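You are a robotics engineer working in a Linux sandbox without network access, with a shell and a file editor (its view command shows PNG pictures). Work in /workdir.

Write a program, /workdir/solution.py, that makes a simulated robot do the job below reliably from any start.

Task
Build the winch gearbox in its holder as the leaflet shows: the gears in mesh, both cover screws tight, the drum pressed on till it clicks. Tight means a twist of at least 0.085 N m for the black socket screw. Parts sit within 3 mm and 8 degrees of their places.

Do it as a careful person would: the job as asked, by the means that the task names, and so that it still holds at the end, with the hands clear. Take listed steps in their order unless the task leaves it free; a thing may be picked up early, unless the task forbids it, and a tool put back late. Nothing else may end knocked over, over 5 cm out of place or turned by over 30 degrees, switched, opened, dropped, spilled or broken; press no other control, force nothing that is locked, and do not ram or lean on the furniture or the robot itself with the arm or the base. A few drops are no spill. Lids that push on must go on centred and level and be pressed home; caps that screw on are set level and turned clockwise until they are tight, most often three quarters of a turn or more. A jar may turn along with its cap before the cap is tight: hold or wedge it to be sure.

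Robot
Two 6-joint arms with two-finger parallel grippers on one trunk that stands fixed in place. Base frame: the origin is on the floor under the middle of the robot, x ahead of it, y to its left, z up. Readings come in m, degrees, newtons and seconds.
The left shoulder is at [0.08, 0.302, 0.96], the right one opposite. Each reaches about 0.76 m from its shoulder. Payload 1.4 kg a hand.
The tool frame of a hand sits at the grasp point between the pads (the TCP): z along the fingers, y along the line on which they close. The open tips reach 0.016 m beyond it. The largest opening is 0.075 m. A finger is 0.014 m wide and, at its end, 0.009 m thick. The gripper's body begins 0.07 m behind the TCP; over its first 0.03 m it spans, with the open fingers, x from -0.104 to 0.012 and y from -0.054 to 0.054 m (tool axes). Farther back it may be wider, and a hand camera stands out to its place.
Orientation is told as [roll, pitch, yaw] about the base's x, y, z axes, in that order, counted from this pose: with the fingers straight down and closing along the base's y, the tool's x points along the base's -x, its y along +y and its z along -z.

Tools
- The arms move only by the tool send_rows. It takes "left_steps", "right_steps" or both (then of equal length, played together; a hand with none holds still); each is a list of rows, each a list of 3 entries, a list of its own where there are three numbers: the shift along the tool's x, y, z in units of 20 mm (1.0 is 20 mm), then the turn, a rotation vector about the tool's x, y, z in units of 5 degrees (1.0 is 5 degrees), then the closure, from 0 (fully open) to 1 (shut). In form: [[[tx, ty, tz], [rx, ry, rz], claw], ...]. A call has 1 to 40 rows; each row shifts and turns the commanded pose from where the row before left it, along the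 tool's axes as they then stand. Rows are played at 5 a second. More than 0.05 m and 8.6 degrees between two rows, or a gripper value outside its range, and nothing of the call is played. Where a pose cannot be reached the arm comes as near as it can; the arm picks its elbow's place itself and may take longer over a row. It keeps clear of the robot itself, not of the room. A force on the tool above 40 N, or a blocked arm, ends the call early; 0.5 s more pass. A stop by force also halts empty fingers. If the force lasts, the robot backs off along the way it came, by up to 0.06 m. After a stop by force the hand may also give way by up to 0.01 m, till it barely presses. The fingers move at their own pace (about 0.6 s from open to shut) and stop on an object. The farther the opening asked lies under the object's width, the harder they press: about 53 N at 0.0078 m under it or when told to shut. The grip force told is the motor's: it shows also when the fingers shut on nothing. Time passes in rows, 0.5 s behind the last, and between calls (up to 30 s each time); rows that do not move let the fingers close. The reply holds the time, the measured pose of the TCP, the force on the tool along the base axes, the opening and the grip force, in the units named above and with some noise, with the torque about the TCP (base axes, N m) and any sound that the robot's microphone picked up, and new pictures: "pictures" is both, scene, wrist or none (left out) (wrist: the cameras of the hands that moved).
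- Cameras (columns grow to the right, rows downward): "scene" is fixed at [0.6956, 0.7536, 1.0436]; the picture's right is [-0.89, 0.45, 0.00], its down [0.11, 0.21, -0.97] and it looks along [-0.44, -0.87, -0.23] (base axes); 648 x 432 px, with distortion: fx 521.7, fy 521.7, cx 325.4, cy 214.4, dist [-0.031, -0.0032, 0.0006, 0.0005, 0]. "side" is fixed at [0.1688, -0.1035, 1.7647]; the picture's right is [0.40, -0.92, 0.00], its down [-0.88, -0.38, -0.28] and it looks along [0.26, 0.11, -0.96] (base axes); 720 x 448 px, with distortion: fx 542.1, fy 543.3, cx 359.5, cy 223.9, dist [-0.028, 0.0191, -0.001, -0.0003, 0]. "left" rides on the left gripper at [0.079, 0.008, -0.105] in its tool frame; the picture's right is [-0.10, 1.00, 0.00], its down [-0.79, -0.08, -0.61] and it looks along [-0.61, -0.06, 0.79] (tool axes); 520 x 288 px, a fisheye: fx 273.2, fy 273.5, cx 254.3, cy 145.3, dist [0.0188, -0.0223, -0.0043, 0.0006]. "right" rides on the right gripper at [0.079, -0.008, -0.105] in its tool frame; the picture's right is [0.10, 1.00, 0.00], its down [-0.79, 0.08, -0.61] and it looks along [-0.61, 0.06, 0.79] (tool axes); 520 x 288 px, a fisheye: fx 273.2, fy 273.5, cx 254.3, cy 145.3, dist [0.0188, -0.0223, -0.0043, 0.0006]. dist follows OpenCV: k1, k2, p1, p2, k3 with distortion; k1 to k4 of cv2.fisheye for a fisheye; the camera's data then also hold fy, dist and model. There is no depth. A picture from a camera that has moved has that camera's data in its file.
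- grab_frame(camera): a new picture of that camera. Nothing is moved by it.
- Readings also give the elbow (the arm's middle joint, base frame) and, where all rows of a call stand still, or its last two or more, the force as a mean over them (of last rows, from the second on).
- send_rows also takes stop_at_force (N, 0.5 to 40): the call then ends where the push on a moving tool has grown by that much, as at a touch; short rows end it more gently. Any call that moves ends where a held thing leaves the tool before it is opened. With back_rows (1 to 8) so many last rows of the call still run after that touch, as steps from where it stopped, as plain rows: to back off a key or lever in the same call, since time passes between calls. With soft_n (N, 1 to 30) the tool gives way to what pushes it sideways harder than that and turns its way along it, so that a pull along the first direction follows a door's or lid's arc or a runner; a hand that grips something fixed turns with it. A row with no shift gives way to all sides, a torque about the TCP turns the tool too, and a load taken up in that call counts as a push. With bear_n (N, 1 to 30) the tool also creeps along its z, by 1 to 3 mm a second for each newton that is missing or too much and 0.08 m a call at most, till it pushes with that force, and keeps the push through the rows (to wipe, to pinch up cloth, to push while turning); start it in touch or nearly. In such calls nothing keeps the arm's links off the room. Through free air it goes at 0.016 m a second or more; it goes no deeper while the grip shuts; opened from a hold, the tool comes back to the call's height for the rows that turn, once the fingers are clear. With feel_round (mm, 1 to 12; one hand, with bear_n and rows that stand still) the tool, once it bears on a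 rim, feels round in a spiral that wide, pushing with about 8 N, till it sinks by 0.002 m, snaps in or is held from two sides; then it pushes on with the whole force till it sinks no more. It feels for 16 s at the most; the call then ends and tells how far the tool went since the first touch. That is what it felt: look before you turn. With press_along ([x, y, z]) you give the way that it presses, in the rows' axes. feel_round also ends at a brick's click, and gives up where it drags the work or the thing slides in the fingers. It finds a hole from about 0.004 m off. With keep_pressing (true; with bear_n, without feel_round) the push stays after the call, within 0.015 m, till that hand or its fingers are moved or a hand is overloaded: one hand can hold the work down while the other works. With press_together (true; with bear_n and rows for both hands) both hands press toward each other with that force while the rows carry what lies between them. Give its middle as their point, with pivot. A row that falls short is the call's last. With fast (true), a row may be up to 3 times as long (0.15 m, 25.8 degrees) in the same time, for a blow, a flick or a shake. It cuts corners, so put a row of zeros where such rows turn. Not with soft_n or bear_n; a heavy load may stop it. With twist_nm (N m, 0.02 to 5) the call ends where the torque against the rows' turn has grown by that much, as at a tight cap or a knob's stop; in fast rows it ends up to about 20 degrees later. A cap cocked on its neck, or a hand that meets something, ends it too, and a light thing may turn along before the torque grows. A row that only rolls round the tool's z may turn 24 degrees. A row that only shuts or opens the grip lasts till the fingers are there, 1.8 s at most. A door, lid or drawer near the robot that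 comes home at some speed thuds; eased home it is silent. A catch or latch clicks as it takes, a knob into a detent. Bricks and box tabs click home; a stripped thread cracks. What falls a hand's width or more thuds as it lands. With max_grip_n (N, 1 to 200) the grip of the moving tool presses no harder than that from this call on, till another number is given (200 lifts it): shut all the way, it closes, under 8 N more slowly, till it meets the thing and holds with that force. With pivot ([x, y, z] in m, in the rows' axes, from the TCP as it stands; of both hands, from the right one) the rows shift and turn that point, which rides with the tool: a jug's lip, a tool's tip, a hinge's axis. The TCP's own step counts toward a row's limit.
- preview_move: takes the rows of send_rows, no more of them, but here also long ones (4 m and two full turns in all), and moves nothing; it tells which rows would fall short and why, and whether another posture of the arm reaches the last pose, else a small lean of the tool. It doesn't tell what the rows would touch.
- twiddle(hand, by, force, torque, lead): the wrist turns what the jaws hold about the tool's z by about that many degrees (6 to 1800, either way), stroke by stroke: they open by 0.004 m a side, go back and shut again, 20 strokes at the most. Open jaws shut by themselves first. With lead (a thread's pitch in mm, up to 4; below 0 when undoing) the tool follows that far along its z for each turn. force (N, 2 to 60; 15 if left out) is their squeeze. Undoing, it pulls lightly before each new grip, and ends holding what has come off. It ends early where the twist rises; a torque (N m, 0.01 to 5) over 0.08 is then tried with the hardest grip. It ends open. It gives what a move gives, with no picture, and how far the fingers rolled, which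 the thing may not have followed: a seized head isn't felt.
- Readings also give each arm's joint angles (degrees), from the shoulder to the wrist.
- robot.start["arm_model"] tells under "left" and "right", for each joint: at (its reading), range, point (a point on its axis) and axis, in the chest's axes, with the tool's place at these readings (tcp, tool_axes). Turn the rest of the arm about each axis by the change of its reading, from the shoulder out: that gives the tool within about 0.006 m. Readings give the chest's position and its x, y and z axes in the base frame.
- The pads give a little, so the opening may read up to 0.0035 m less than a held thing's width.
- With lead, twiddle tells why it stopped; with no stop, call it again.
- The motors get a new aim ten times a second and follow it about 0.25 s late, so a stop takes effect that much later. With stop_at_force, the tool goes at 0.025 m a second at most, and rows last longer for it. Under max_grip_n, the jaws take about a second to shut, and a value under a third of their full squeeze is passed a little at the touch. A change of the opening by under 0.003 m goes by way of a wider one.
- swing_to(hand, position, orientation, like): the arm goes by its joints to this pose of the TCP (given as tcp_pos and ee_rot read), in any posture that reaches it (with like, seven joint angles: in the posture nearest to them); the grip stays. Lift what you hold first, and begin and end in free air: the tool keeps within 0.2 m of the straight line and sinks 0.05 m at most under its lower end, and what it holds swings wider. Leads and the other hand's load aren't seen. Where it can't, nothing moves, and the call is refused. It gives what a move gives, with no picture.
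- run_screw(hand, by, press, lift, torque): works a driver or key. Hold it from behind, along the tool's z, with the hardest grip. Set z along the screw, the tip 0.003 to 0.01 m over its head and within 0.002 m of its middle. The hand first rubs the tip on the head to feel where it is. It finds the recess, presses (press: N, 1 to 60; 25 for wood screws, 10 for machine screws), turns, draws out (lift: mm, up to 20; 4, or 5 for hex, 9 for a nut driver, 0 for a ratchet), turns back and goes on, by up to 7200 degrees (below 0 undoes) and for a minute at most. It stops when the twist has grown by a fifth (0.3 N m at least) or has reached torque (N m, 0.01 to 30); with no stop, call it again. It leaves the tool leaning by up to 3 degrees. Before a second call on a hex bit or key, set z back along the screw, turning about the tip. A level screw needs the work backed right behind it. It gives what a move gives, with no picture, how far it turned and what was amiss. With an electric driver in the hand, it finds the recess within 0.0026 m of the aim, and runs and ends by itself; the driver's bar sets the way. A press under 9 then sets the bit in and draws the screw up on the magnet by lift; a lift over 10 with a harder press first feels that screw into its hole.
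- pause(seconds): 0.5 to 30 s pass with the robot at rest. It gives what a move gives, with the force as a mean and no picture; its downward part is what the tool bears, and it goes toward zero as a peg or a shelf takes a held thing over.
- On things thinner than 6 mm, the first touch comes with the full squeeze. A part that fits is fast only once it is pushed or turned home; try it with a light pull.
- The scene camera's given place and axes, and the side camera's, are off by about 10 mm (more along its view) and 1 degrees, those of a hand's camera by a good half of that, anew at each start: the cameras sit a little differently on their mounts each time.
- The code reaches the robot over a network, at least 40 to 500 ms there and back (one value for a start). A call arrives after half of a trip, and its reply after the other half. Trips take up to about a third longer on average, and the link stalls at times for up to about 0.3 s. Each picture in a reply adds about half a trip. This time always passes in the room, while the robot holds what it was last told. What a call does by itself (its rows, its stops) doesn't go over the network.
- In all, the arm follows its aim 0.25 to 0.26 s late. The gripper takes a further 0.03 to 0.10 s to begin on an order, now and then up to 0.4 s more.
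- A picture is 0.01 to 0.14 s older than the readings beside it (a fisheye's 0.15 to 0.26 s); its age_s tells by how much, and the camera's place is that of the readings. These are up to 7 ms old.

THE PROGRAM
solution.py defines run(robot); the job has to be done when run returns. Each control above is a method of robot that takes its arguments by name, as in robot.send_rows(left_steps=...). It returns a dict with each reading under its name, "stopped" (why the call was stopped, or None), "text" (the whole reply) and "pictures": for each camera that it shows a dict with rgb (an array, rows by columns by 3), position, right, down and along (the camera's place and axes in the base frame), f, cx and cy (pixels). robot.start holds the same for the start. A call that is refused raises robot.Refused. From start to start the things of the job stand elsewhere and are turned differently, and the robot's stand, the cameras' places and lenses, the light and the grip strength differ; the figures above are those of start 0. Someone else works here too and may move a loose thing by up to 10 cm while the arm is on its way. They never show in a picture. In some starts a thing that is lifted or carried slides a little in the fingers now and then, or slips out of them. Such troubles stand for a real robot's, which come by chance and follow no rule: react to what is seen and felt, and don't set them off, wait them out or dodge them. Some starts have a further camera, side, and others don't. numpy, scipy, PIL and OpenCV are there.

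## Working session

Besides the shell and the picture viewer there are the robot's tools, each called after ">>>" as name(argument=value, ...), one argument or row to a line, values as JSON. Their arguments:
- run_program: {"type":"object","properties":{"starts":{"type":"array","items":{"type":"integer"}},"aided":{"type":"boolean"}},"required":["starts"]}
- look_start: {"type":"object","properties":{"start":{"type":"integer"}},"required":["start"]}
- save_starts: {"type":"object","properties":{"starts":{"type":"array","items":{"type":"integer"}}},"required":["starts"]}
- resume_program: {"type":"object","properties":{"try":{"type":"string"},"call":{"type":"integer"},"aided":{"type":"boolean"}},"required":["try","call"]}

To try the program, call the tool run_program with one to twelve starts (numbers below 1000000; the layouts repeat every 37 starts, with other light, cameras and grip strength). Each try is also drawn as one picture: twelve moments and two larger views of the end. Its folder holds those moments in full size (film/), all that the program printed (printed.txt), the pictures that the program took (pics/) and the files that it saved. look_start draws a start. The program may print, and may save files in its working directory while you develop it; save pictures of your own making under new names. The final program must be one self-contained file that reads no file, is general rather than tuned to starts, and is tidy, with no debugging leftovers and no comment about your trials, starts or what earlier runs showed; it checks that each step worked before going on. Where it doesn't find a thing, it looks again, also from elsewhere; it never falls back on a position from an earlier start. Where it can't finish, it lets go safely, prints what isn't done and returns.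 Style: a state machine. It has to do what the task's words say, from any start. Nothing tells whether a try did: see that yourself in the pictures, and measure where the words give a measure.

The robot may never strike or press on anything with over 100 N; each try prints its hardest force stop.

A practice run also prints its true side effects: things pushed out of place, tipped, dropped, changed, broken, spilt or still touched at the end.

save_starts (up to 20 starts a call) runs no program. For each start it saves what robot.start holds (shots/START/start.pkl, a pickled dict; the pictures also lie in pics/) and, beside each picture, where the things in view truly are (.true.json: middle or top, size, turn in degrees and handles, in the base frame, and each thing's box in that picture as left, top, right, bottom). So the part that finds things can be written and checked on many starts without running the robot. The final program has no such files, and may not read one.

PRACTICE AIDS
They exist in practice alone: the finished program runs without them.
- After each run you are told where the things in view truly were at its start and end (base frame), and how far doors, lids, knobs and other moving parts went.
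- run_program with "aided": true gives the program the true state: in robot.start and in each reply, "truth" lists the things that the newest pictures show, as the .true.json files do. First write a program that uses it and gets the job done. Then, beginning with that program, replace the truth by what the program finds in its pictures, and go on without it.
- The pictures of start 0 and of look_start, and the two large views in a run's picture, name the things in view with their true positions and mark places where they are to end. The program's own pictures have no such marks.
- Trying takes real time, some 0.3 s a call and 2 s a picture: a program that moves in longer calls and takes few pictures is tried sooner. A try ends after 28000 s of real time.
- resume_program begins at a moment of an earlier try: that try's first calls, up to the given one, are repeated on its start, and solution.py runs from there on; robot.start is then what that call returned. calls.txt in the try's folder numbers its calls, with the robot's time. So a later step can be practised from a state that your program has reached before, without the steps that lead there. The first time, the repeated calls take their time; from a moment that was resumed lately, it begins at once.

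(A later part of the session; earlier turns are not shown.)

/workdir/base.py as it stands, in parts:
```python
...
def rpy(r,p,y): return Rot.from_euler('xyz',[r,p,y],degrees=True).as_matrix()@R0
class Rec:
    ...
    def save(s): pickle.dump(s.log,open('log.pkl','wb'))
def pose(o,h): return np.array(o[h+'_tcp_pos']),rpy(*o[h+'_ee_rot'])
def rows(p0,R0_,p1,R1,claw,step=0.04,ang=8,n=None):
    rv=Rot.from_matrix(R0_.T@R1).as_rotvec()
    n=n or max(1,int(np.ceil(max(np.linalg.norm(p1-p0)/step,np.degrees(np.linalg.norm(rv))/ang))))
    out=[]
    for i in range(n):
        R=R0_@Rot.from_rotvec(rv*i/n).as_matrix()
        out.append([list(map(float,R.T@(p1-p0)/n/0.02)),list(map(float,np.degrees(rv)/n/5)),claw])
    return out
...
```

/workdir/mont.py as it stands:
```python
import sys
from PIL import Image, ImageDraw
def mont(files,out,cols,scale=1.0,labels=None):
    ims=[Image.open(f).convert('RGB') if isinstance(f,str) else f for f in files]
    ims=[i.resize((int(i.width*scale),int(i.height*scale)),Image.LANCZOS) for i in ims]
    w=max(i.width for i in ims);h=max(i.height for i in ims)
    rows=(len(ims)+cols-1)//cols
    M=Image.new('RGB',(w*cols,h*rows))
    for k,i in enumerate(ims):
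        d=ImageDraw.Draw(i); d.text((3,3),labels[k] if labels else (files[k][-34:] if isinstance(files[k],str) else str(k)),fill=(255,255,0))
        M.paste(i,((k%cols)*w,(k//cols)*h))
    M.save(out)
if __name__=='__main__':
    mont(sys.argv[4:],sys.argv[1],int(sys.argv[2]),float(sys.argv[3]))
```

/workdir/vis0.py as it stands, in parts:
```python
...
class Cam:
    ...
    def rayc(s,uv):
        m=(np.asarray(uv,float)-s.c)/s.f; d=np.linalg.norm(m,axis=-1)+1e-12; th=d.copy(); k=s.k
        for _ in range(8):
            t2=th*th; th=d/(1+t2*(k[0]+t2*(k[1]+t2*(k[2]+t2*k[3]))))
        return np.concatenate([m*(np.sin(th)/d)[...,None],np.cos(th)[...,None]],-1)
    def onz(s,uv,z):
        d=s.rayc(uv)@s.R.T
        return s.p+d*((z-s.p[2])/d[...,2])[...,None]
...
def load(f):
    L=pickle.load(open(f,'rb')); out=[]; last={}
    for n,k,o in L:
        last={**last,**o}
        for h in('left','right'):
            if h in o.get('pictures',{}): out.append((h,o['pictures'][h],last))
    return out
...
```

View /workdir/v/a.png

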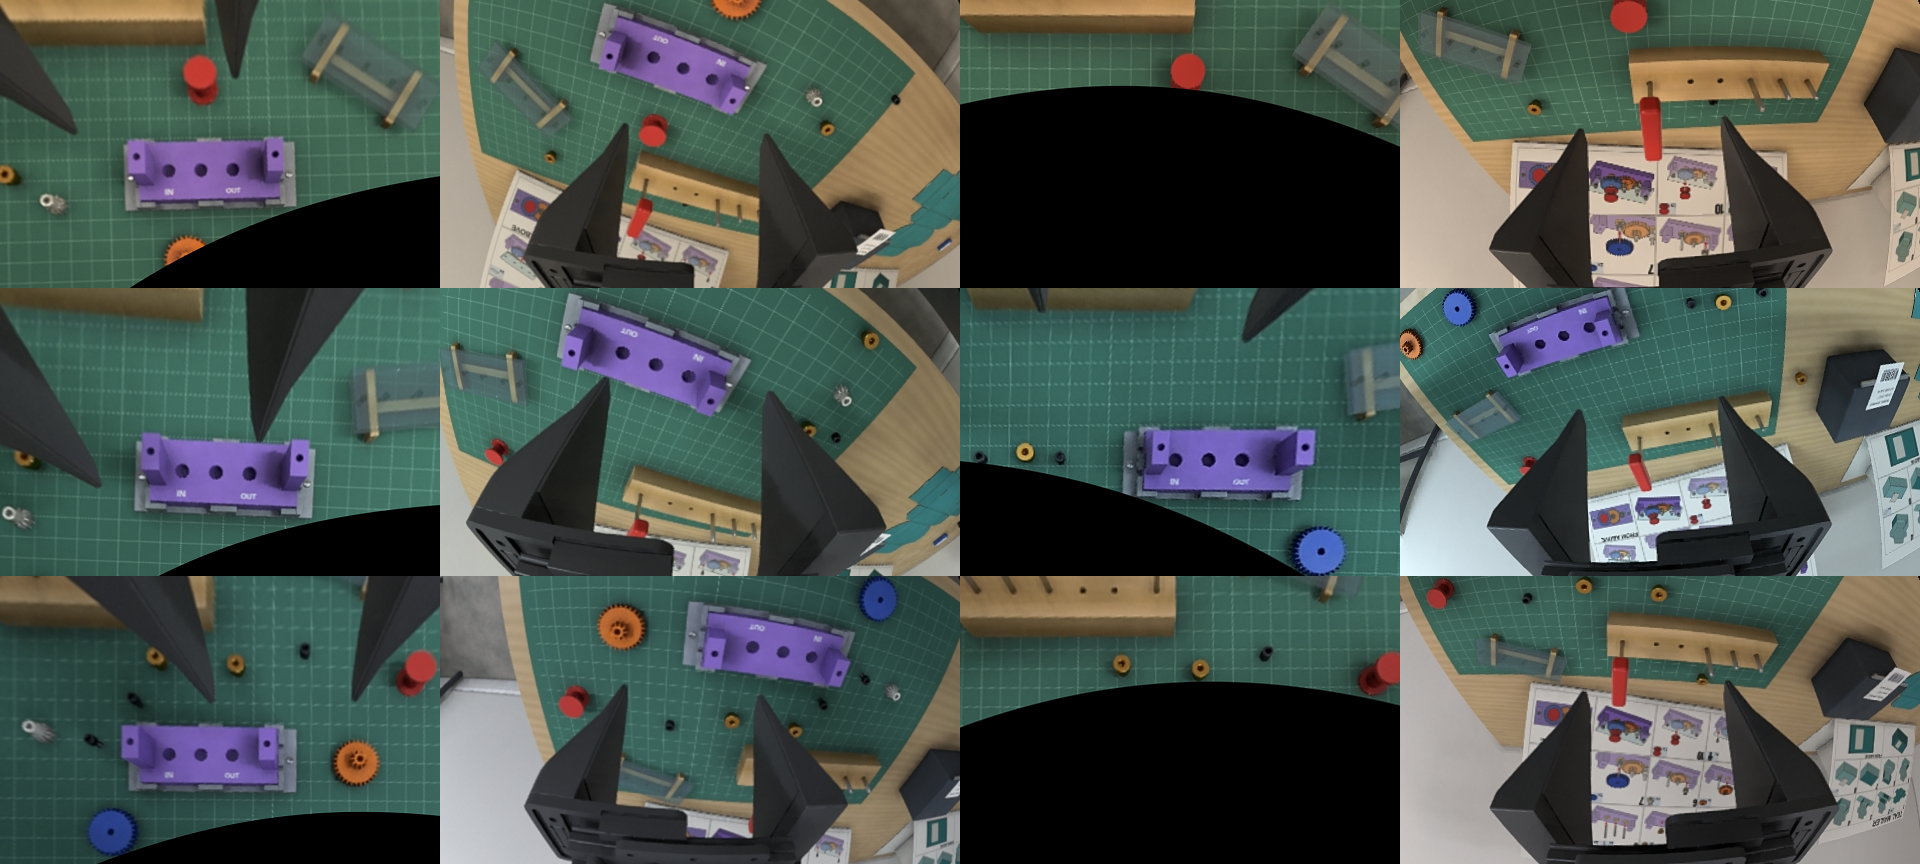

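```bash
cd /workdir; cat > grid0.py <<'E'
from vis0 import *
G=0.02; ZT=0.74
def matmask(rgb):
    f=cv2.GaussianBlur(rgb.astype(np.float32),(0,0),1.0)+2
    r,g,b=f[...,0],f[...,1],f[...,2]
    m=(g>1.15*r)&(g>0.93*b)&(g>35)&(b>0.55*g)
    return m
def ridges(c):
    m=cv2.erode(matmask(c.rgb).astype(np.uint8),np.ones((7,7),np.uint8),borderValue=0)>0
    I=np.log(c.rgb.astype(np.float32)@np.array([.4,.4,.2],np.float32)+8)
    S=cv2.GaussianBlur(I,(0,0),1.1)
    D=lambda a,b:cv2.Sobel(S,cv2.CV_32F,a,b,ksize=3)/(8 if a+b==1 else 4)
    gx,gy,xx,yy,xy=D(1,0),D(0,1),D(2,0),D(0,2),D(1,1)
    q=np.sqrt(((xx-yy)/2)**2+xy**2); l1=(xx+yy)/2-q; l2=(xx+yy)/2+q
    a=0.5*np.arctan2(-2*xy,-(xx-yy)); nx,ny=np.cos(a),np.sin(a)
    t=-(gx*nx+gy*ny)/np.minimum(l1,-1e-6)
    ok=m&(l1<-0.006)&(np.abs(t*nx)<=.55)&(np.abs(t*ny)<=.55)&(np.abs(l2)<-0.6*l1)
    # direction from a wider neighbourhood
    w=np.where(m&(l1<0),l1*l1,0)
    ca=cv2.GaussianBlur(w*np.cos(2*a),(0,0),1.8); sa=cv2.GaussianBlur(w*np.sin(2*a),(0,0),1.8); a2=0.5*np.arctan2(sa,ca)
    v,u=np.nonzero(ok)
    return np.c_[u+(t*nx)[ok],v+(t*ny)[ok]],np.c_[np.cos(a2[ok]),np.sin(a2[ok])],-l1[ok]
def fitgrid(c,phase=(0,0),rad=True):
    uv,n,st=ridges(c)
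    d=c.rayc(uv); tn=np.c_[-n[:,1],n[:,0]]
    m=np.cross(d,c.rayc(uv+tn)); m/=np.linalg.norm(m,axis=1)[:,None]
    X=c.onz(uv,ZT); keep=(np.linalg.norm(X-c.p,axis=1)<0.42)&((d@c.R.T)[:,2]<-0.3)
    uv,n,d,m,st=uv[keep],n[keep],d[keep],m[keep],st[keep]
    if len(uv)<150: return None
    R=c.R.copy()
    for sc in (0.15,0.1,0.07,0.05,0.05,0.04,0.04):
        mw=m@R.T; ax=(np.abs(mw[:,1])<np.abs(mw[:,0])).astype(int); e=np.eye(3)[ax]
        r=(mw*e).sum(1); J=np.cross(mw,e); w=1/(1+(r/sc)**2)**2
        dw=-np.linalg.solve((J*w[:,None]).T@J+np.eye(3)*0.5,J.T@(w*r)); R=Rot.from_rotvec(dw).as_matrix()@R
    good=np.abs(r)<0.2
    uv,n,d,ax,st=uv[good],n[good],d[good],1-ax[good],st[good]   # ax: coordinate that is constant
    dw=d@R.T; s=dw[np.arange(len(d)),ax]/-dw[:,2]
    h0=c.p[2]-ZT; hs=h0+np.arange(-0.025,0.025,0.0005); wt=dw[:,2]**2
    Z=[(wt[ax==k]*np.exp(2j*np.pi*hs[:,None]*s[ax==k]/G)).sum(1) for k in (0,1)]
    i=np.argmax(np.abs(Z[0])+np.abs(Z[1])); p=c.p.copy(); p[2]=ZT+hs[i]
    for k in (0,1):
        want=phase[k]-np.angle(Z[k][i])*G/2/np.pi; p[k]=want+np.round((p[k]-want)/G)*G
    e=np.eye(3)[ax]; ph=np.array(phase)[ax]; I=np.arange(len(d))
    d1=c.rayc(uv+n)
    for sc in (3,2,1.5,1,.7,.5,.5,.4,.4):
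        dw=d@R.T; t=(ZT-p[2])/dw[:,2]; X=p+dw*t[:,None]
        dw1=d1@R.T; X1=p+dw1*((ZT-p[2])/dw1[:,2])[:,None]; pp=np.abs((X1-X)[I,ax])+1e-5
        r=((X[I,ax]-ph+G/2)%G-G/2)/pp
        g=e-np.outer(dw[I,ax]/dw[:,2],[0,0,1]); J=np.c_[np.cross(X-p,g),g]/pp[:,None]
        w=1/(1+(r/sc)**2)**2
        H=(J*w[:,None]).T@J; dx=-np.linalg.solve(H+np.diag([1e1]*3+[1e2]*3),J.T@(w*r))
        R=Rot.from_rotvec(dx[:3]).as_matrix()@R; p=p+dx[3:]
    inl=np.abs(r)<0.7
    return dict(R=R,p=p,n=int(inl.sum()),frac=inl.mean(),rms=np.sqrt(np.mean(r[inl]**2)),H=H,uv=uv,r=r,X=X,ax=ax)
if __name__=='__main__':
    import sys,time
    for h,pic,o in load(f'runs/004_start{sys.argv[1]}/log.pkl'):
        c=Cam(pic); t=time.time(); f=fitgrid(c)
        if f is None: print(h,None); continue
        print(h[0],'rot',np.round(np.degrees(Rot.from_matrix(f['R']@c.R.T).as_rotvec()),2),'dp',np.round((f['p']-c.p)*1e3,1),f['n'],'%.2f %.2f %.2fs'%(f['frac'],f['rms'],time.time()-t),o[h+'_joint angles'])
E
python3 grid0.py 1
```

```text
left None
r rot [-1.49 -0.09 -1.87] dp [11.  22.9  1.5] 2003 0.92 0.26 0.10s [18.1, 16.3, 0.0, 89.6, 74.0, 89.6, 17.9]
r rot [-1.03 -0.1  -1.72] dp [-7.1 20.   1.9] 2277 0.84 0.30 0.11s [27.8, 11.9, 0.0, 102.8, 65.6, 89.9, 27.6]
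r rot [-1.83 -0.65 -2.11] dp [10.5 -4.3  1.6] 3599 0.96 0.22 0.12s [52.0, 39.9, 0.0, 68.3, 63.2, 89.8, -1.9]
r rot [-1.59  0.07 -2.  ] dp [10.1  1.8  1.8] 3768 0.93 0.25 0.11s [21.4, 50.6, 0.0, 50.1, 77.0, 90.0, 7.1]
r rot [-1.56 -0.61 -1.9 ] dp [9.2 1.1 0.2] 4416 0.94 0.22 0.12s [44.8, 44.5, 0.0, 62.2, 69.5, 91.5, 25.8]
r rot [-1.64 -0.18 -2.04] dp [ -8.4 -33.7  -0.8] 3450 0.81 0.31 0.11s [24.2, 39.1, 0.0, 72.0, 65.4, 92.6, 36.1]
r rot [-4.79  0.21 -2.29] dp [-4.3 -2.4 -3.8] 1724 0.37 0.37 0.12s [24.5, 29.9, 0.0, 91.4, 59.1, 90.1, 34.8]
r rot [-1.17  0.33 -2.41] dp [10.4 -2.9 -0. ] 3735 0.93 0.24 0.10s [36.6, 14.9, 0.0, 112.4, 33.4, 91.3, 4.1]
r rot [-1.32 -0.41 -2.05] dp [ 9.  -0.8 -0.4] 4177 0.95 0.22 0.10s [45.3, 38.1, 0.0, 71.3, 59.1, 93.1, 16.1]
r rot [ 4.28  0.24 -2.53] dp [-12.5   6.6 -21. ] 814 0.22 0.37 0.09s [38.4, 23.7, 0.0, 93.2, 41.4, 100.6, 25.1]
r rot [-1.94 -0.63 -1.67] dp [11.8  0.1  3.4] 4754 0.95 0.23 0.12s [31.6, 30.3, 0.0, 91.8, 61.6, 90.0, 2.2]
r rot [-1.33  0.23 -2.41] dp [10.1 -1.6 -0.1] 4188 0.94 0.23 0.10s [35.1, 29.4, 0.0, 90.8, 44.0, 91.0, 4.1]
r rot [ 6.93  1.14 -2.38] dp [-7.3  4.2 26.6] 978 0.21 0.37 0.10s [41.1, 35.4, 0.0, 72.8, 67.4, 92.7, 33.3]
r rot [-0.88  0.26 -2.32] dp [ 8.4  0.7 -1.3] 3949 0.95 0.21 0.10s [34.4, 41.4, 0.0, 72.6, 43.2, 94.8, 11.3]
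r rot [-2.04 -0.79 -1.96] dp [12.6 -1.7  3.6] 5259 0.96 0.22 0.11s [34.5, 43.3, 0.0, 70.9, 71.1, 90.5, -3.8]
r rot [-1.22 -0.17 -1.74] dp [-10.1   4.6  -1. ] 3387 0.91 0.26 0.08s [26.1, 38.1, 0.0, 65.7, 70.6, 93.3, 32.0]
r rot [ 4.97  2.23 -2.32] dp [8.6 1.6 5.7] 848 0.21 0.36 0.09s [41.3, 43.0, 0.0, 66.8, 55.1, 101.5, 36.5]
r rot [-1.51 -0.16 -2.49] dp [11.1 -3.7 -0.1] 3941 0.94 0.24 0.10s [45.8, 27.4, 0.0, 93.1, 43.8, 91.7, 5.2]
l rot [-2.03  2.31  1.08] dp [-0.1 -1.9  4.5] 1361 0.44 0.34 0.07s [28.1, 11.9, 0.0, 102.9, 65.4, 89.5, 27.7]
l rot [1.65 1.26 1.22] dp [18.3 -9.3  0.1] 3189 0.96 0.22 0.08s [49.1, 40.0, 0.0, 72.8, 61.0, 89.6, -6.8]
l rot [0.81 1.9  1.15] dp [ -3.9 -12.1  -0.1] 3165 0.96 0.21 0.09s [31.6, 39.1, 0.0, 63.4, 65.6, 90.9, 4.9]
l rot [1.6  1.62 0.92] dp [ -3.8 -11.4  -2.1] 3063 0.96 0.20 0.08s [46.6, 39.5, 0.0, 65.1, 58.1, 93.6, 11.0]
l rot [1.62 1.58 1.  ] dp [ -3.2 -11.1  -4.4] 3313 0.94 0.22 0.08s [48.5, 39.9, 0.0, 70.3, 49.0, 102.9, 31.0]
l rot [-4.34  3.48  1.41] dp [-1.7  8.7 18.7] 931 0.25 0.38 0.09s [37.7, 27.4, 0.0, 87.6, 51.5, 96.8, 26.4]
l rot [1.01 1.82 0.88] dp [ -4.8 -15.   -1.8] 3140 0.96 0.25 0.08s [35.0, 50.8, 0.0, 50.6, 63.7, 100.4, 35.9]
l rot [-2.02  1.58  0.63] dp [10.3 -0.3  7.4] 1155 0.30 0.36 0.09s [42.4, 21.5, 0.0, 100.5, 38.4, 99.9, 24.9]
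l rot [1.2  1.54 0.71] dp [-5.7  5.2 -4.9] 2231 0.94 0.23 0.06s [40.7, 53.0, 0.0, 41.5, 67.9, 107.8, 45.0]
l rot [7.82 2.46 2.06] dp [-16.4  -4.5 -12. ] 1373 0.30 0.37 0.10s [28.0, 32.7, 0.0, 85.8, 61.9, 90.1, 38.8]
l rot [1.78 1.53 1.  ] dp [ 15.5 -12.3  -3.2] 3050 0.97 0.20 0.08s [49.6, 38.5, 0.0, 64.2, 61.2, 97.2, 25.3]
l rot [1.35 1.03 1.31] dp [ 19.2 -11.6   0.9] 3581 0.97 0.22 0.09s [45.8, 38.2, 0.0, 73.1, 71.7, 90.7, -6.8]
l rot [0.68 1.81 1.07] dp [ 15.8 -12.2  -0.2] 3299 0.95 0.21 0.10s [31.2, 16.1, 0.0, 106.7, 41.0, 91.3, 4.5]
l rot [-5.86  5.26  0.75] dp [ 8.8 -6.1  8.1] 811 0.24 0.35 0.09s [22.9, 46.9, 0.0, 58.1, 66.5, 92.2, 17.0]
l rot [1.03 1.72 0.98] dp [16.8 10.1 -1.7] 3018 0.95 0.22 0.07s [38.4, 10.2, 0.0, 117.5, 31.3, 87.0, -8.1]
l rot [0.99 1.78 1.13] dp [16.7 -9.7 -0.4] 2969 0.96 0.22 0.09s [38.3, 22.6, 0.0, 94.2, 45.6, 89.8, -1.0]
l rot [1.18 1.36 1.75] dp [ -0.5 -11.5   1. ] 4570 0.97 0.21 0.12s [39.7, 51.7, 0.0, 51.2, 79.7, 90.1, -5.6]
```

```bash
cd /workdir; cat > grid1.py <<'E'
from grid0 import *
def fitgrid2(c,phase=(0,0),sr=0.05,sp=0.008,seeds=4):
    uv,n,st=ridges(c)
    if len(uv)<100: return None
    d=c.rayc(uv); X=c.onz(uv,ZT); keep=(np.linalg.norm(X-c.p,axis=1)<0.40)&((d@c.R.T)[:,2]<-0.3)
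    uv,n,d,X=uv[keep],n[keep],d[keep],X[keep]
    if len(uv)<100: return None
    T=c.onz(uv+np.c_[-n[:,1],n[:,0]],ZT)-X; T/=np.linalg.norm(T,axis=1)[:,None]
    ax=(np.abs(T[:,0])>np.abs(T[:,1])).astype(int); keep=np.abs(T[:,:2]).max(1)>0.93
    uv,n,d,X,ax=uv[keep],n[keep],d[keep],X[keep],ax[keep]
    if len(uv)<100: return None
    I=np.arange(len(d)); e=np.eye(3)[ax]; ph=np.array(phase)[ax]
    pp=np.abs((c.onz(uv+n,ZT)-X)[I,ax])+1e-5
    best=None; rng=np.random.default_rng(0)
    cand=X[rng.choice(len(X),60)]; near=np.linalg.norm(X[None]-cand[:,None],axis=2)<0.035
    Zs=[(near*(ax==k))@np.exp(2j*np.pi*(X[:,k]-phase[k])/G) for k in (0,1)]
    sc0=np.minimum(abs(Zs[0]),abs(Zs[1]))
    for trial in range(seeds):
        i=np.argmax(sc0); ctr=cand[i]; sc0=sc0*np.where(np.linalg.norm(cand-ctr,axis=1)<0.04,0.3,1)
        R=c.R.copy(); p=c.p-np.array([np.angle(Zs[0][i]),np.angle(Zs[1][i]),0])*G/2/np.pi
        dist=np.linalg.norm(X-ctr,axis=1); P=np.diag([1/sr**2]*3+[1/0.03**2]*2+[1/sp**2])
        for rad,sc in ((.035,.003),(.035,.002),(.045,.002),(.055,.002),(.07,.002),(.085,.002),(.1,.002),(.13,.002),(.17,.002),(.22,.002),(1,.002),(1,0),(1,0),(1,0),(1,0)):
            dw=d@R.T; Y=p+dw*((ZT-p[2])/dw[:,2])[:,None]
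            r=((Y[I,ax]-ph+G/2)%G-G/2)/pp
            g=e-np.outer(dw[I,ax]/dw[:,2],[0,0,1]); J=np.c_[np.cross(Y-p,g),g]/pp[:,None]
            w=(dist<rad)/(1+(r/np.maximum(sc/pp,0.7))**2)**2
            x=np.r_[Rot.from_matrix(R@c.R.T).as_rotvec(),p-c.p]
            H=(J*w[:,None]).T@J; dx=-np.linalg.solve(H+P,J.T@(w*r)+P@x)
            R=Rot.from_rotvec(dx[:3]).as_matrix()@R; p=p+dx[3:]
        inl=np.abs(r)<0.7
        p[:2]-=np.round((p-c.p)[:2]/G)*G
        f=dict(R=R,p=p,n=int(inl.sum()),frac=inl.mean(),rms=np.sqrt(np.mean(r[inl]**2)),H=H,uv=uv,r=r,ax=ax)
        if best is None or f['n']>best['n']: best=f
        if f['frac']>0.85: break
    return best
if __name__=='__main__':
    import sys,time
    for s in (1,2,3):
      out=[]
      for h,pic,o in load(f'runs/004_start{s}/log.pkl'):
        c=Cam(pic); t=time.time(); f=fitgrid2(c)
        if f is None: continue
        if f['frac']<0.9 or s==2: print(h[0],'rot',np.round(np.degrees(Rot.from_matrix(f['R']@c.R.T).as_rotvec()),2),'dp',np.round((f['p']-c.p)*1e3,1),f['n'],'%.2f %.2f %.2fs'%(f['frac'],f['rms'],time.time()-t))
        out.append((h,c.R,c.p,f['R'],f['p'],f['H'],f['frac'],np.array(o[h+'_joint angles']),o[h+'_wrist_force'],o[h+'_wrist_torque']))
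      pickle.dump(out,open(f'cal{s}.pkl','wb'))
E
python3 grid1.py
```

```text
r rot [-1.53 -0.3  -1.82] dp [-8.1  2.9  1.5] 2334 0.89 0.27 0.08s
r rot [-0.59 -0.18 -2.19] dp [ 9.1  1.2 -3.1] 3030 0.90 0.22 0.07s
r rot [-1.4  -0.71 -1.9 ] dp [-9.2  2.1 -0.4] 3985 0.89 0.24 0.08s
l rot [1.41 3.32 1.48] dp [-4.  -7.1  9.4] 1466 0.89 0.25 0.06s
r rot [0.06 1.5  2.11] dp [-9.9  9.6 -6.4] 2284 0.90 0.24 0.06s
r rot [0.74 1.26 1.95] dp [ 8.4  9.7 -5.9] 3417 0.90 0.25 0.07s
r rot [1.   1.21 1.74] dp [ 6.1 -3.8 -9.4] 5569 0.95 0.21 0.08s
r rot [-1.4   1.71  2.57] dp [-9.9  7.6 -3.1] 4027 0.88 0.24 0.09s
r rot [-0.23  1.36  2.34] dp [ 8.   4.1 -1.7] 3236 0.92 0.25 0.08s
r rot [-0.05  1.56  2.17] dp [ 8.8  1.5 -3.3] 3901 0.91 0.23 0.08s
r rot [-0.47  1.46  2.21] dp [ 9.9 -8.2 -6.2] 4534 0.90 0.22 0.09s
r rot [1.48 1.09 1.7 ] dp [ 5.8 -3.8 -9.7] 5088 0.93 0.22 0.10s
r rot [0.44 1.19 2.11] dp [ 8.4 -7.8 -5.4] 4949 0.92 0.21 0.09s
r rot [-0.62  1.31  2.37] dp [ 6.6 -2.2 -6.2] 3325 0.93 0.21 0.07s
r rot [1.2  0.69 1.98] dp [ 8.5  5.9 -7.4] 3803 0.91 0.25 0.07s
r rot [0.61 1.54 1.99] dp [ 8.5  9.8 -4.5] 4362 0.89 0.23 0.09s
r rot [0.99 1.8  1.37] dp [  2.   -1.2 -12.5] 4654 0.95 0.22 0.10s
r rot [1.67 0.82 1.55] dp [  7.8  -9.4 -10.1] 4726 0.90 0.22 0.10s
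r rot [0.31 1.53 2.05] dp [ 3.6 -1.9 -8.5] 5459 0.96 0.20 0.10s
r rot [-0.84  1.55  2.74] dp [ 7.8  7.1 -1.9] 4046 0.93 0.23 0.08s
r rot [-0.61  1.08  2.27] dp [ 8.1 -4.4 -4.2] 4200 0.92 0.22 0.09s
r rot [1.61 0.82 1.48] dp [  7.6  -8.6 -10.4] 5203 0.90 0.21 0.09s
l rot [2.25 2.98 1.48] dp [-3.7 -5.1  8.9] 2773 0.91 0.25 0.07s
l rot [4.03 1.43 1.57] dp [-4.5  1.8  5. ] 3263 0.94 0.21 0.07s
l rot [2.98 2.86 1.61] dp [-5.5 -1.8  7.4] 3106 0.94 0.20 0.06s
l rot [3.68 2.25 1.54] dp [-6.5  1.2  3.5] 3364 0.96 0.20 0.07s
l rot [3.39 2.4  1.62] dp [-4.4 -1.3  7.1] 3687 0.95 0.20 0.07s
l rot [3.67 1.75 1.51] dp [ 0.2 -4.2  8.2] 4498 0.93 0.20 0.07s
l rot [4.14 1.31 1.59] dp [-3.9  4.2  2.8] 2815 0.94 0.21 0.07s
l rot [3.69 2.06 1.62] dp [-4.4  0.6  6.1] 4204 0.95 0.21 0.08s
l rot [3.21 2.3  1.59] dp [-5.3 -2.   5. ] 2560 0.87 0.23 0.07s
l rot [3.04 2.48 1.58] dp [-8.   1.1  5.9] 3085 0.96 0.21 0.06s
l rot [2.82 2.9  1.65] dp [-7.1  1.   4.1] 2107 0.97 0.18 0.06s
l rot [2.93 2.59 1.68] dp [-6.3 -2.   3.2] 2144 0.92 0.25 0.06s
l rot [3.05 2.42 1.38] dp [-0.8 -5.3  8.5] 4234 0.91 0.25 0.08s
l rot [2.88 2.69 1.63] dp [-7.7  1.4  5.4] 2032 0.97 0.19 0.06s
l rot [3.43 1.13 1.31] dp [-0.7 -4.5  8.9] 4000 0.92 0.20 0.08s
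l rot [2.95 2.84 1.48] dp [-4.2 -3.5  7.5] 3963 0.92 0.21 0.08s
l rot [3.27 2.7  1.56] dp [-7.2 -1.   4.3] 2464 0.92 0.25 0.06s
l rot [ 0.48 -2.34  0.13] dp [-2.3  8.3  2.2] 1842 0.89 0.27 0.05s
r rot [-1.52 -0.01  0.34] dp [-2.2  9.   9.5] 1706 0.88 0.27 0.05s
r rot [-1.29  0.41  0.07] dp [-6.4  6.1  9.3] 3526 0.89 0.24 0.08s
r rot [-1.68 -0.03  0.19] dp [-4.4  7.1  8.4] 3437 0.89 0.23 0.07s
r rot [-1.75  0.2   0.61] dp [-3.8  6.4  6.8] 4567 0.88 0.24 0.09s
l rot [-0.07 -2.29 -0.13] dp [-3.6  6.9  1.5] 3065 0.90 0.26 0.07s
l rot [ 0.08 -2.36  0.03] dp [-2.   7.7  0.3] 4033 0.89 0.25 0.08s
l rot [ 0.23 -2.15 -0.18] dp [-3.3  6.6  3. ] 3141 0.87 0.24 0.08s
```

```bash
cd /workdir; cat > kin0.py <<'E'
from vis0 import *
from scipy.optimize import least_squares
JI=[0,1,3,4,5,6]
class Kin:
    def __init__(s,m,chest=np.array([0,0,0.96])):
        s.at=np.radians(m['at'])[JI]; s.P=np.array(m['point'])[JI]+chest; s.A=np.array(m['axis'])[JI]; s.A/=np.linalg.norm(s.A,axis=1)[:,None]
        s.t=np.array(m['tcp'])+chest; u,_,v=np.linalg.svd(np.array(m['tool_axes']).T); s.T=u@v
    def fk(s,q):
        R=np.eye(3);t=np.zeros(3);P=[];A=[]
        for j in range(6):
            P.append(R@s.P[j]+t);A.append(R@s.A[j]); r=Rot.from_rotvec(s.A[j]*(q[j]-s.at[j])).as_matrix()
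            t=t+R@(s.P[j]-r@s.P[j]); R=R@r
        return R@s.t+t,R@s.T,np.array(P),np.array(A)
def gtorque(p,R,P,A):
    ms=[(1.0,(P[1]+P[2])/2,1),(1.0,(P[2]+P[3])/2,2),(0.45,P[3]*.3+P[4]*.7,3),(0.4,P[5]*.5+P[4]*.5,4),(0.7,p+R@np.array([-0.04,0,-0.1]),5)]
    return np.array([sum(A[j]@np.cross(c-P[j],[0,0,-9.81*m]) for m,c,l in ms if l>=j) for j in range(6)])
if __name__=='__main__':
  import sys
  for s in (1,2,3):
    D=pickle.load(open(f'cal{s}.pkl','rb')); st=pickle.load(open(f'shots/{s}/start.pkl','rb'))
    for h in('left','right'):
        K=Kin(st['arm_model'][h]); E=[d for d in D if d[0]==h]
        F=[K.fk(np.radians(d[7])[JI]) for d in E]; TQ=[gtorque(*f) for f in F]
        for mode in (0,1,2):
          def res(x,full=False):
            out=[]
            for i,(d,(p,R,P,A),tq) in enumerate(zip(E,F,TQ)):
                dq=x[:6].copy()
                if mode>=1: dq+=x[14:20]*tq
                if mode>=2:
                    W=np.array([A[j]@(np.array(d[9])+np.cross(p-P[j],d[8])) for j in range(6)])
                    dq+=x[20:26]*np.sign(d[7][JI]-E[i-1][7][JI])*(i>0)
                w=A.T@dq+R@x[6:9]; v=(np.cross(A,d[2]-P)).T@dq+R@x[9:12]+np.r_[x[12:14],0]
                ew=Rot.from_matrix(d[3]@d[1].T).as_rotvec()-w; ev=d[4]-d[2]-v; ev[:2]=(ev[:2]+.01)%.02-.01
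                out.append(np.r_[np.degrees(ew)/0.2,ev*1e3/1.0])
            if full: return np.array(out)*[.2,.2,.2,1,1,1]
            return np.r_[np.ravel(out),x[:6]/0.03,x[6:9]/0.01,x[9:12]/0.006,x[14:20]/0.02,x[20:26]/0.01]
          best=min((least_squares(res,np.r_[np.zeros(12),a,b,np.zeros(12)],loss='soft_l1',max_nfev=25) for a in(0,.007,-.007) for b in(0,.007,-.007)),key=lambda r:r.cost)
          x=best.x; r=res(x,True)
          print(s,h,mode,'rms',np.round(np.sqrt((r**2).mean(0)),2),'dq',np.round(np.degrees(x[:6]),1),'mount',np.round(np.degrees(x[6:9]),1),np.round(x[9:14]*1e3,1))
          if mode: print('      c',np.round(np.degrees(x[14:20]),2),'b',np.round(np.degrees(x[20:]),2))
  print(np.array(TQ)[:6])
E
python3 kin0.py
```

```text
1 left 0 rms [0.21 0.13 0.22 0.85 0.56 0.82] dq [-0.2  0.9 -0.   1.3 -0.3  0.8] mount [-0.3 -0.2 -0.1] [  5.2   0.8  -3.3  23.8 -16.6]
1 left 1 rms [0.18 0.08 0.22 0.78 0.53 0.8 ] dq [-0.2  0.7 -1.4  1.2 -0.3  0.9] mount [-0.3 -0.1 -0.1] [ 5.3  0.8 -2.2  4.4  3.7]
      c [-0.    0.01  0.24  0.44 -0.38 -0.  ] b [0. 0. 0. 0. 0. 0.]
1 left 2 rms [0.17 0.08 0.2  0.8  0.52 0.8 ] dq [-0.1  0.6 -1.3  1.2 -0.2  0.9] mount [-0.3 -0.1 -0.1] [  5.7   0.9  -2.    4.8 -16.6]
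      c [-0.    0.01  0.23  0.43 -0.58 -0.  ] b [ 0.03  0.    0.01 -0.02 -0.05 -0.07]
1 right 0 rms [0.16 0.16 0.14 0.69 0.39 0.55] dq [ 0.6  0.3 -0.   0.   2.1  2.3] mount [-0.3  0.4  0.2] [  7.7  -1.8  -4.1 -20.4  -0.2]
1 right 1 rms [0.14 0.07 0.14 0.55 0.39 0.52] dq [ 0.7  0.3 -0.8  0.1  2.1  2.3] mount [-0.3  0.5  0.2] [  8.   -2.   -2.5 -20.   -0.5]
      c [-0.   -0.    0.11  0.6   0.2   0.  ] b [0. 0. 0. 0. 0. 0.]
1 right 2 rms [0.13 0.06 0.11 0.49 0.41 0.43] dq [ 0.6  0.3 -0.9  0.2  2.1  2.2] mount [-0.4  0.4  0.2] [ 7.7 -1.8 -2.7 -0.7 -0.1]
      c [0.   0.01 0.11 0.52 0.03 0.  ] b [-0.05 -0.05 -0.02 -0.04 -0.08 -0.05]
2 left 0 rms [0.24 0.24 0.11 0.59 0.51 0.94] dq [-0.4  0.5  1.   2.1  0.5  0.9] mount [-0.5  0.3 -0.1] [ 0.4 -0.5 -8.9  2.  32.5]
2 left 1 rms [0.2  0.1  0.12 0.54 0.39 0.92] dq [-0.2  0.1 -0.   2.2  0.4  1.1] mount [-0.7  0.2 -0.1] [ 1.   0.2 -6.5 43.  -7.4]
      c [-0.    0.03  0.13  0.72  0.15  0.  ] b [0. 0. 0. 0. 0. 0.]
2 left 2 rms [0.2  0.09 0.12 0.54 0.42 0.76] dq [-0.2 -0.1 -0.1  2.3  0.5  1.1] mount [-0.6  0.3 -0.1] [ 1.   0.3 -6.6 23.1 -7.4]
      c [0.   0.05 0.14 0.7  0.2  0.  ] b [ 0.01 -0.1  -0.    0.   -0.01  0.02]
2 right 0 rms [0.21 0.23 0.19 0.6  0.33 0.66] dq [-0.8  0.3  0.8  0.2 -1.9 -2.6] mount [ 0.4 -0.7 -0.3] [-14.9   5.8   5.6  -5.4  -9.3]
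2 right 1 rms [0.18 0.15 0.18 0.49 0.36 0.67] dq [-0.7  0.3 -1.6  0.4 -1.6 -2.5] mount [ 0.1 -0.5 -0.3] [-14.6   5.7   7.2  -5.5  -9.4]
      c [-0.   -0.    0.37  0.55  0.19 -0.  ] b [0. 0. 0. 0. 0. 0.]
2 right 2 rms [0.18 0.13 0.16 0.44 0.35 0.63] dq [-0.7  0.1 -1.6  0.4 -1.6 -2.5] mount [ 0.1 -0.5 -0.3] [-14.4   5.8   7.3  -5.3  -9.4]
      c [ 0.    0.02  0.38  0.5   0.18 -0.  ] b [-0.01 -0.03  0.01 -0.05 -0.05 -0.08]
3 left 0 rms [0.2  0.13 0.2  0.67 0.48 0.59] dq [-0.1  0.3 -0.1 -2.2  0.7 -0.2] mount [-0.4 -0.2  0. ] [ -0.6  -0.4  -7.7  10.5 -11.4]
3 left 1 rms [0.18 0.09 0.2  0.66 0.45 0.58] dq [-0.1  0.1 -0.8 -2.2  0.7 -0.2] mount [-0.4 -0.2  0. ] [-0.4 -0.3 -6.7 -9.1  8.4]
      c [-0.    0.01  0.13  0.47  0.83  0.  ] b [0. 0. 0. 0. 0. 0.]
3 left 2 rms [0.18 0.08 0.18 0.59 0.45 0.55] dq [-0.  -0.1 -0.9 -2.1  0.7 -0.1] mount [-0.4 -0.2  0. ] [ -0.5  -0.5  -6.5  -9.  -11.2]
      c [-0.    0.04  0.13  0.42  0.56  0.  ] b [-0.05 -0.09 -0.04 -0.03 -0.03 -0.04]
3 right 0 rms [0.16 0.21 0.2  0.52 0.52 0.71] dq [-0.   0.3  0.9  0.4  1.  -0.3] mount [-0.3 -0.4 -0.1] [  3.8   1.  -13.8   3.   11.2]
3 right 1 rms [0.15 0.13 0.2  0.45 0.56 0.73] dq [ 0.1  0.1 -0.7  0.6  0.9 -0.3] mount [-0.1 -0.5 -0. ] [  4.    0.8 -12.    3.5  -9. ]
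      c [ 0.    0.    0.28  0.38  0.78 -0.  ] b [0. 0. 0. 0. 0. 0.]
3 right 2 rms [0.14 0.12 0.17 0.41 0.55 0.58] dq [ 0.1  0.1 -0.   0.5  0.9 -0.3] mount [-0.2 -0.5 -0. ] [  4.3   0.4 -12.7  23.3  11. ]
      c [ 0.    0.02  0.11  0.48  0.52 -0.  ] b [-0.06 -0.1  -0.03 -0.   -0.09 -0.09]
[[ 0.      8.0877  5.2577  0.186   0.0175  0.    ]
 [ 0.      6.7477  5.133   0.162   0.0098  0.0002]
 [ 0.      9.2237  5.4191  0.4904 -0.031  -0.0002]
 [ 0.     10.6734  5.6288  0.6044 -0.0422 -0.0001]
 [ 0.     10.4169  5.2253  0.2021 -0.0022  0.0001]
 [ 0.      9.302   5.6922  0.6834 -0.0624 -0.0001]]
```

```bash
cd /workdir
cat > exp.py <<'E'
def run(robot):
    r=Rec(robot)
    cmd={h:pose(r.last,h) for h in('left','right')}
    def mv(h,p,R,pic='none',claw=0):
        rw=rows(*cmd[h],np.array(p),R,claw)+[[[0,0,0],[0,0,0],claw]]*2
        o=r.send_rows(**{h+'_steps':rw},pictures=pic); cmd[h]=(np.array(p),R)
        if 'reach' in o['text'] or o['stopped']: print(h,p,o['stopped'],o[h+'_tcp_pos']); cmd[h]=pose(o,h)
    try:
        mv('right',[0.25,-0.2,0.92],rpy(0,0,60))
        mv('left',[0.3,0.2,0.9],rpy(0,0,0))
        mv('left',[0.25,0.1,0.79],rpy(0,0,0),'wrist')
        for cl in (0.25,0.5,0.75,1): mv('left',[0.25,0.1,0.79],rpy(0,0,0),'wrist',cl)
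        mv('right',[0.25,-0.03,0.80],rpy(0,-20,80),'wrist')
        mv('left',[0.25,0.1,0.79],rpy(0,0,0),claw=0); r.grab_frame(camera='right')
        mv('left',[0.25,0.1,0.79],rpy(0,0,-40),claw=0); r.grab_frame(camera='right')
        mv('left',[0.25,0.1,0.79],rpy(0,0,-40),claw=1); r.grab_frame(camera='right')
        mv('left',[0.25,0.1,0.79],rpy(0,0,30),claw=0.5); r.grab_frame(camera='right')
        mv('right',[0.25,-0.2,0.92],rpy(0,0,60))
        mv('right',[0.25,-0.4,0.95],rpy(0,0,0))
        mv('left',[0.3,0.19,0.80],rpy(0,-25,-20))
        mv('left',[0.315,0.187,0.77],rpy(0,-25,-20),'wrist')
        mv('left',[0.3,0.19,0.80],rpy(0,-25,-20))
        mv('left',[0.40,0.16,0.80],rpy(0,-25,-20))
        mv('left',[0.41,0.157,0.775],rpy(0,-25,-20),'wrist')
        mv('left',[0.40,0.16,0.83],rpy(0,-25,-20))
        mv('left',[0.46,0.21,0.825],rpy(0,-20,-10),'wrist')
        mv('left',[0.45,0.25,0.87],rpy(0,-20,-10))
        mv('left',[0.545,0.275,0.84],rpy(0,-20,-10))
        mv('left',[0.555,0.272,0.785],rpy(0,-20,-10),'wrist')
        mv('left',[0.555,0.272,0.87],rpy(0,-20,-10))
        mv('left',[0.33,0.1,0.87],rpy(0,-20,-10))
        mv('left',[0.31,0.05,0.80],rpy(0,-20,0),'wrist')
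        mv('left',[0.35,0.05,0.81],rpy(0,10,0),'wrist')
        mv('left',[0.3,0.45,0.95],rpy(0,0,0))
        mv('right',[0.35,-0.12,0.85],rpy(0,-25,20))
        mv('right',[0.355,-0.102,0.785],rpy(0,-25,20),'wrist')
        mv('right',[0.355,-0.102,0.83],rpy(0,-25,20))
        mv('right',[0.40,0.0,0.82],rpy(0,-25,30))
        mv('right',[0.40,0.0,0.78],rpy(0,-25,30),'wrist')
        mv('right',[0.40,-0.05,0.82],rpy(0,-25,30))
        mv('right',[0.5,-0.115,0.79],rpy(0,-15,-10),'wrist')
        mv('right',[0.5,-0.115,0.84],rpy(0,-15,-10),'wrist')
        mv('right',[0.55,0.0,0.82],rpy(0,-30,20))
        mv('right',[0.555,0.022,0.785],rpy(0,-30,20),'wrist')
    finally: r.save()
E
cat base.py exp.py > solution.py
```

```text
(no output)
```

>>> run_program(
  starts=[0],
)

```text
start 0: the program ran to its end; ended at 84 s after 43 calls; force stops 0; side effects: gb driver is still touched; picture: runs/005_start0/film.png
truly, at the start (base frame, m): bronze bush middle [0.326, 0.185, 0.747], turned 90.0 degrees; short steel shaft middle [0.49, 0.239, 0.769], turned -90.0 degrees; bronze bush middle [0.232, 0.001, 0.747], turned -10.0 degrees; short steel shaft middle [0.49, 0.205, 0.769], turned -90.0 degrees; bronze bush middle [0.537, 0.311, 0.747], turned 48.0 degrees; long steel shaft middle [0.49, 0.171, 0.777], turned -90.0 degrees; black spacer middle [0.575, 0.107, 0.744], turned 117.0 degrees; orange double gear middle [0.568, 0.03, 0.749], turned 2.0 degrees; white pinion middle [0.426, 0.151, 0.749], turned -76.0 degrees; blue output gear middle [0.411, 0.008, 0.744], turned -174.0 degrees; clear gearbox cover middle [0.51, -0.115, 0.753], turned -111.0 degrees; black socket screw middle [0.585, 0.181, 0.748], turned -102.0 degrees; black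 socket screw middle [0.565, 0.271, 0.748], turned -16.0 degrees; red winch drum middle [0.371, -0.098, 0.751], turned -134.0 degrees; address label middle [0.446, 0.44, 0.815], turned -90.0 degrees; label feeder middle [0.491, 0.44, 0.777], turned -90.0 degrees
truly, at the end (base frame, m): bronze bush middle [0.326, 0.185, 0.747], turned 90.0 degrees; short steel shaft middle [0.49, 0.239, 0.769], turned -90.0 degrees; bronze bush middle [0.232, 0.001, 0.747], turned -10.0 degrees; short steel shaft middle [0.49, 0.205, 0.769], turned -90.0 degrees; bronze bush middle [0.537, 0.311, 0.747], turned 48.0 degrees; long steel shaft middle [0.49, 0.171, 0.777], turned -90.0 degrees; black spacer middle [0.575, 0.107, 0.744], turned 117.0 degrees; orange double gear middle [0.568, 0.03, 0.749], turned 2.0 degrees; white pinion middle [0.426, 0.151, 0.749], turned -76.0 degrees; blue output gear middle [0.411, 0.008, 0.744], turned -174.0 degrees; clear gearbox cover middle [0.51, -0.115, 0.753], turned -111.0 degrees; black socket screw middle [0.585, 0.181, 0.748], turned -102.0 degrees; black socket screw middle [0.565, 0.271, 0.748], turned -16.0 degrees; red winch drum middle [0.322, -0.083, 0.751], turned -130.0 degrees; red-handled hex key middle [0.49, 0.073, 0.789], turned -60.0 degrees; cover rest middle [0.511, -0.112, 0.745], turned -111.0 degrees
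truly, parts that move: teal mailer right inner wall turns from 90 (shut) to 0 (open) degrees: -0 at the start, -0 to -0 on the way, -0 at the end
left [0.25, 0.1, 0.79] None [0.2488, 0.0995, 0.7914]
left [0.25, 0.1, 0.79] None [0.249, 0.0996, 0.7911]
```

```bash
cd /workdir; ls runs/005_start0/pics/*.png | xargs -n1 basename | tr '\n' ' '; P=$(ls runs/005_start0/pics/*.png | grep -v 000_); python3 mont.py v/a.png 3 1.25 $(echo "$P" | head -10); python3 mont.py v/b.png 3 1.25 $(echo "$P" | tail -n +11); python3 -c "
import pickle
L=pickle.load(open('runs/005_start0/log.pkl','rb'))
for n,k,o in L:
  if 'reach' in o['text']: print([l for l in o['text'].split('\n') if 'reach' in l])
"
```

```text
000_left.png 000_right.png 000_scene.png 000_side.png 003_left.png 005_left.png 006_left.png 007_left.png 009_left.png 010_right.png 013_right.png 015_right.png 017_right.png 020_right.png 025_left.png 029_left.png 032_left.png 036_left.png 040_left.png 041_left.png 045_right.png 049_right.png 052_right.png 053_right.png 056_right.png ['left hand out of reach, approached as far as the arm can: row 1 (row 1: the arm would meet the other arm; short by 0.0 m and 6.0 degrees)']
['left hand out of reach, approached as far as the arm can: row 1 (row 1: the arm would meet the other arm; short by 0.001 m and 8.0 degrees)']
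```

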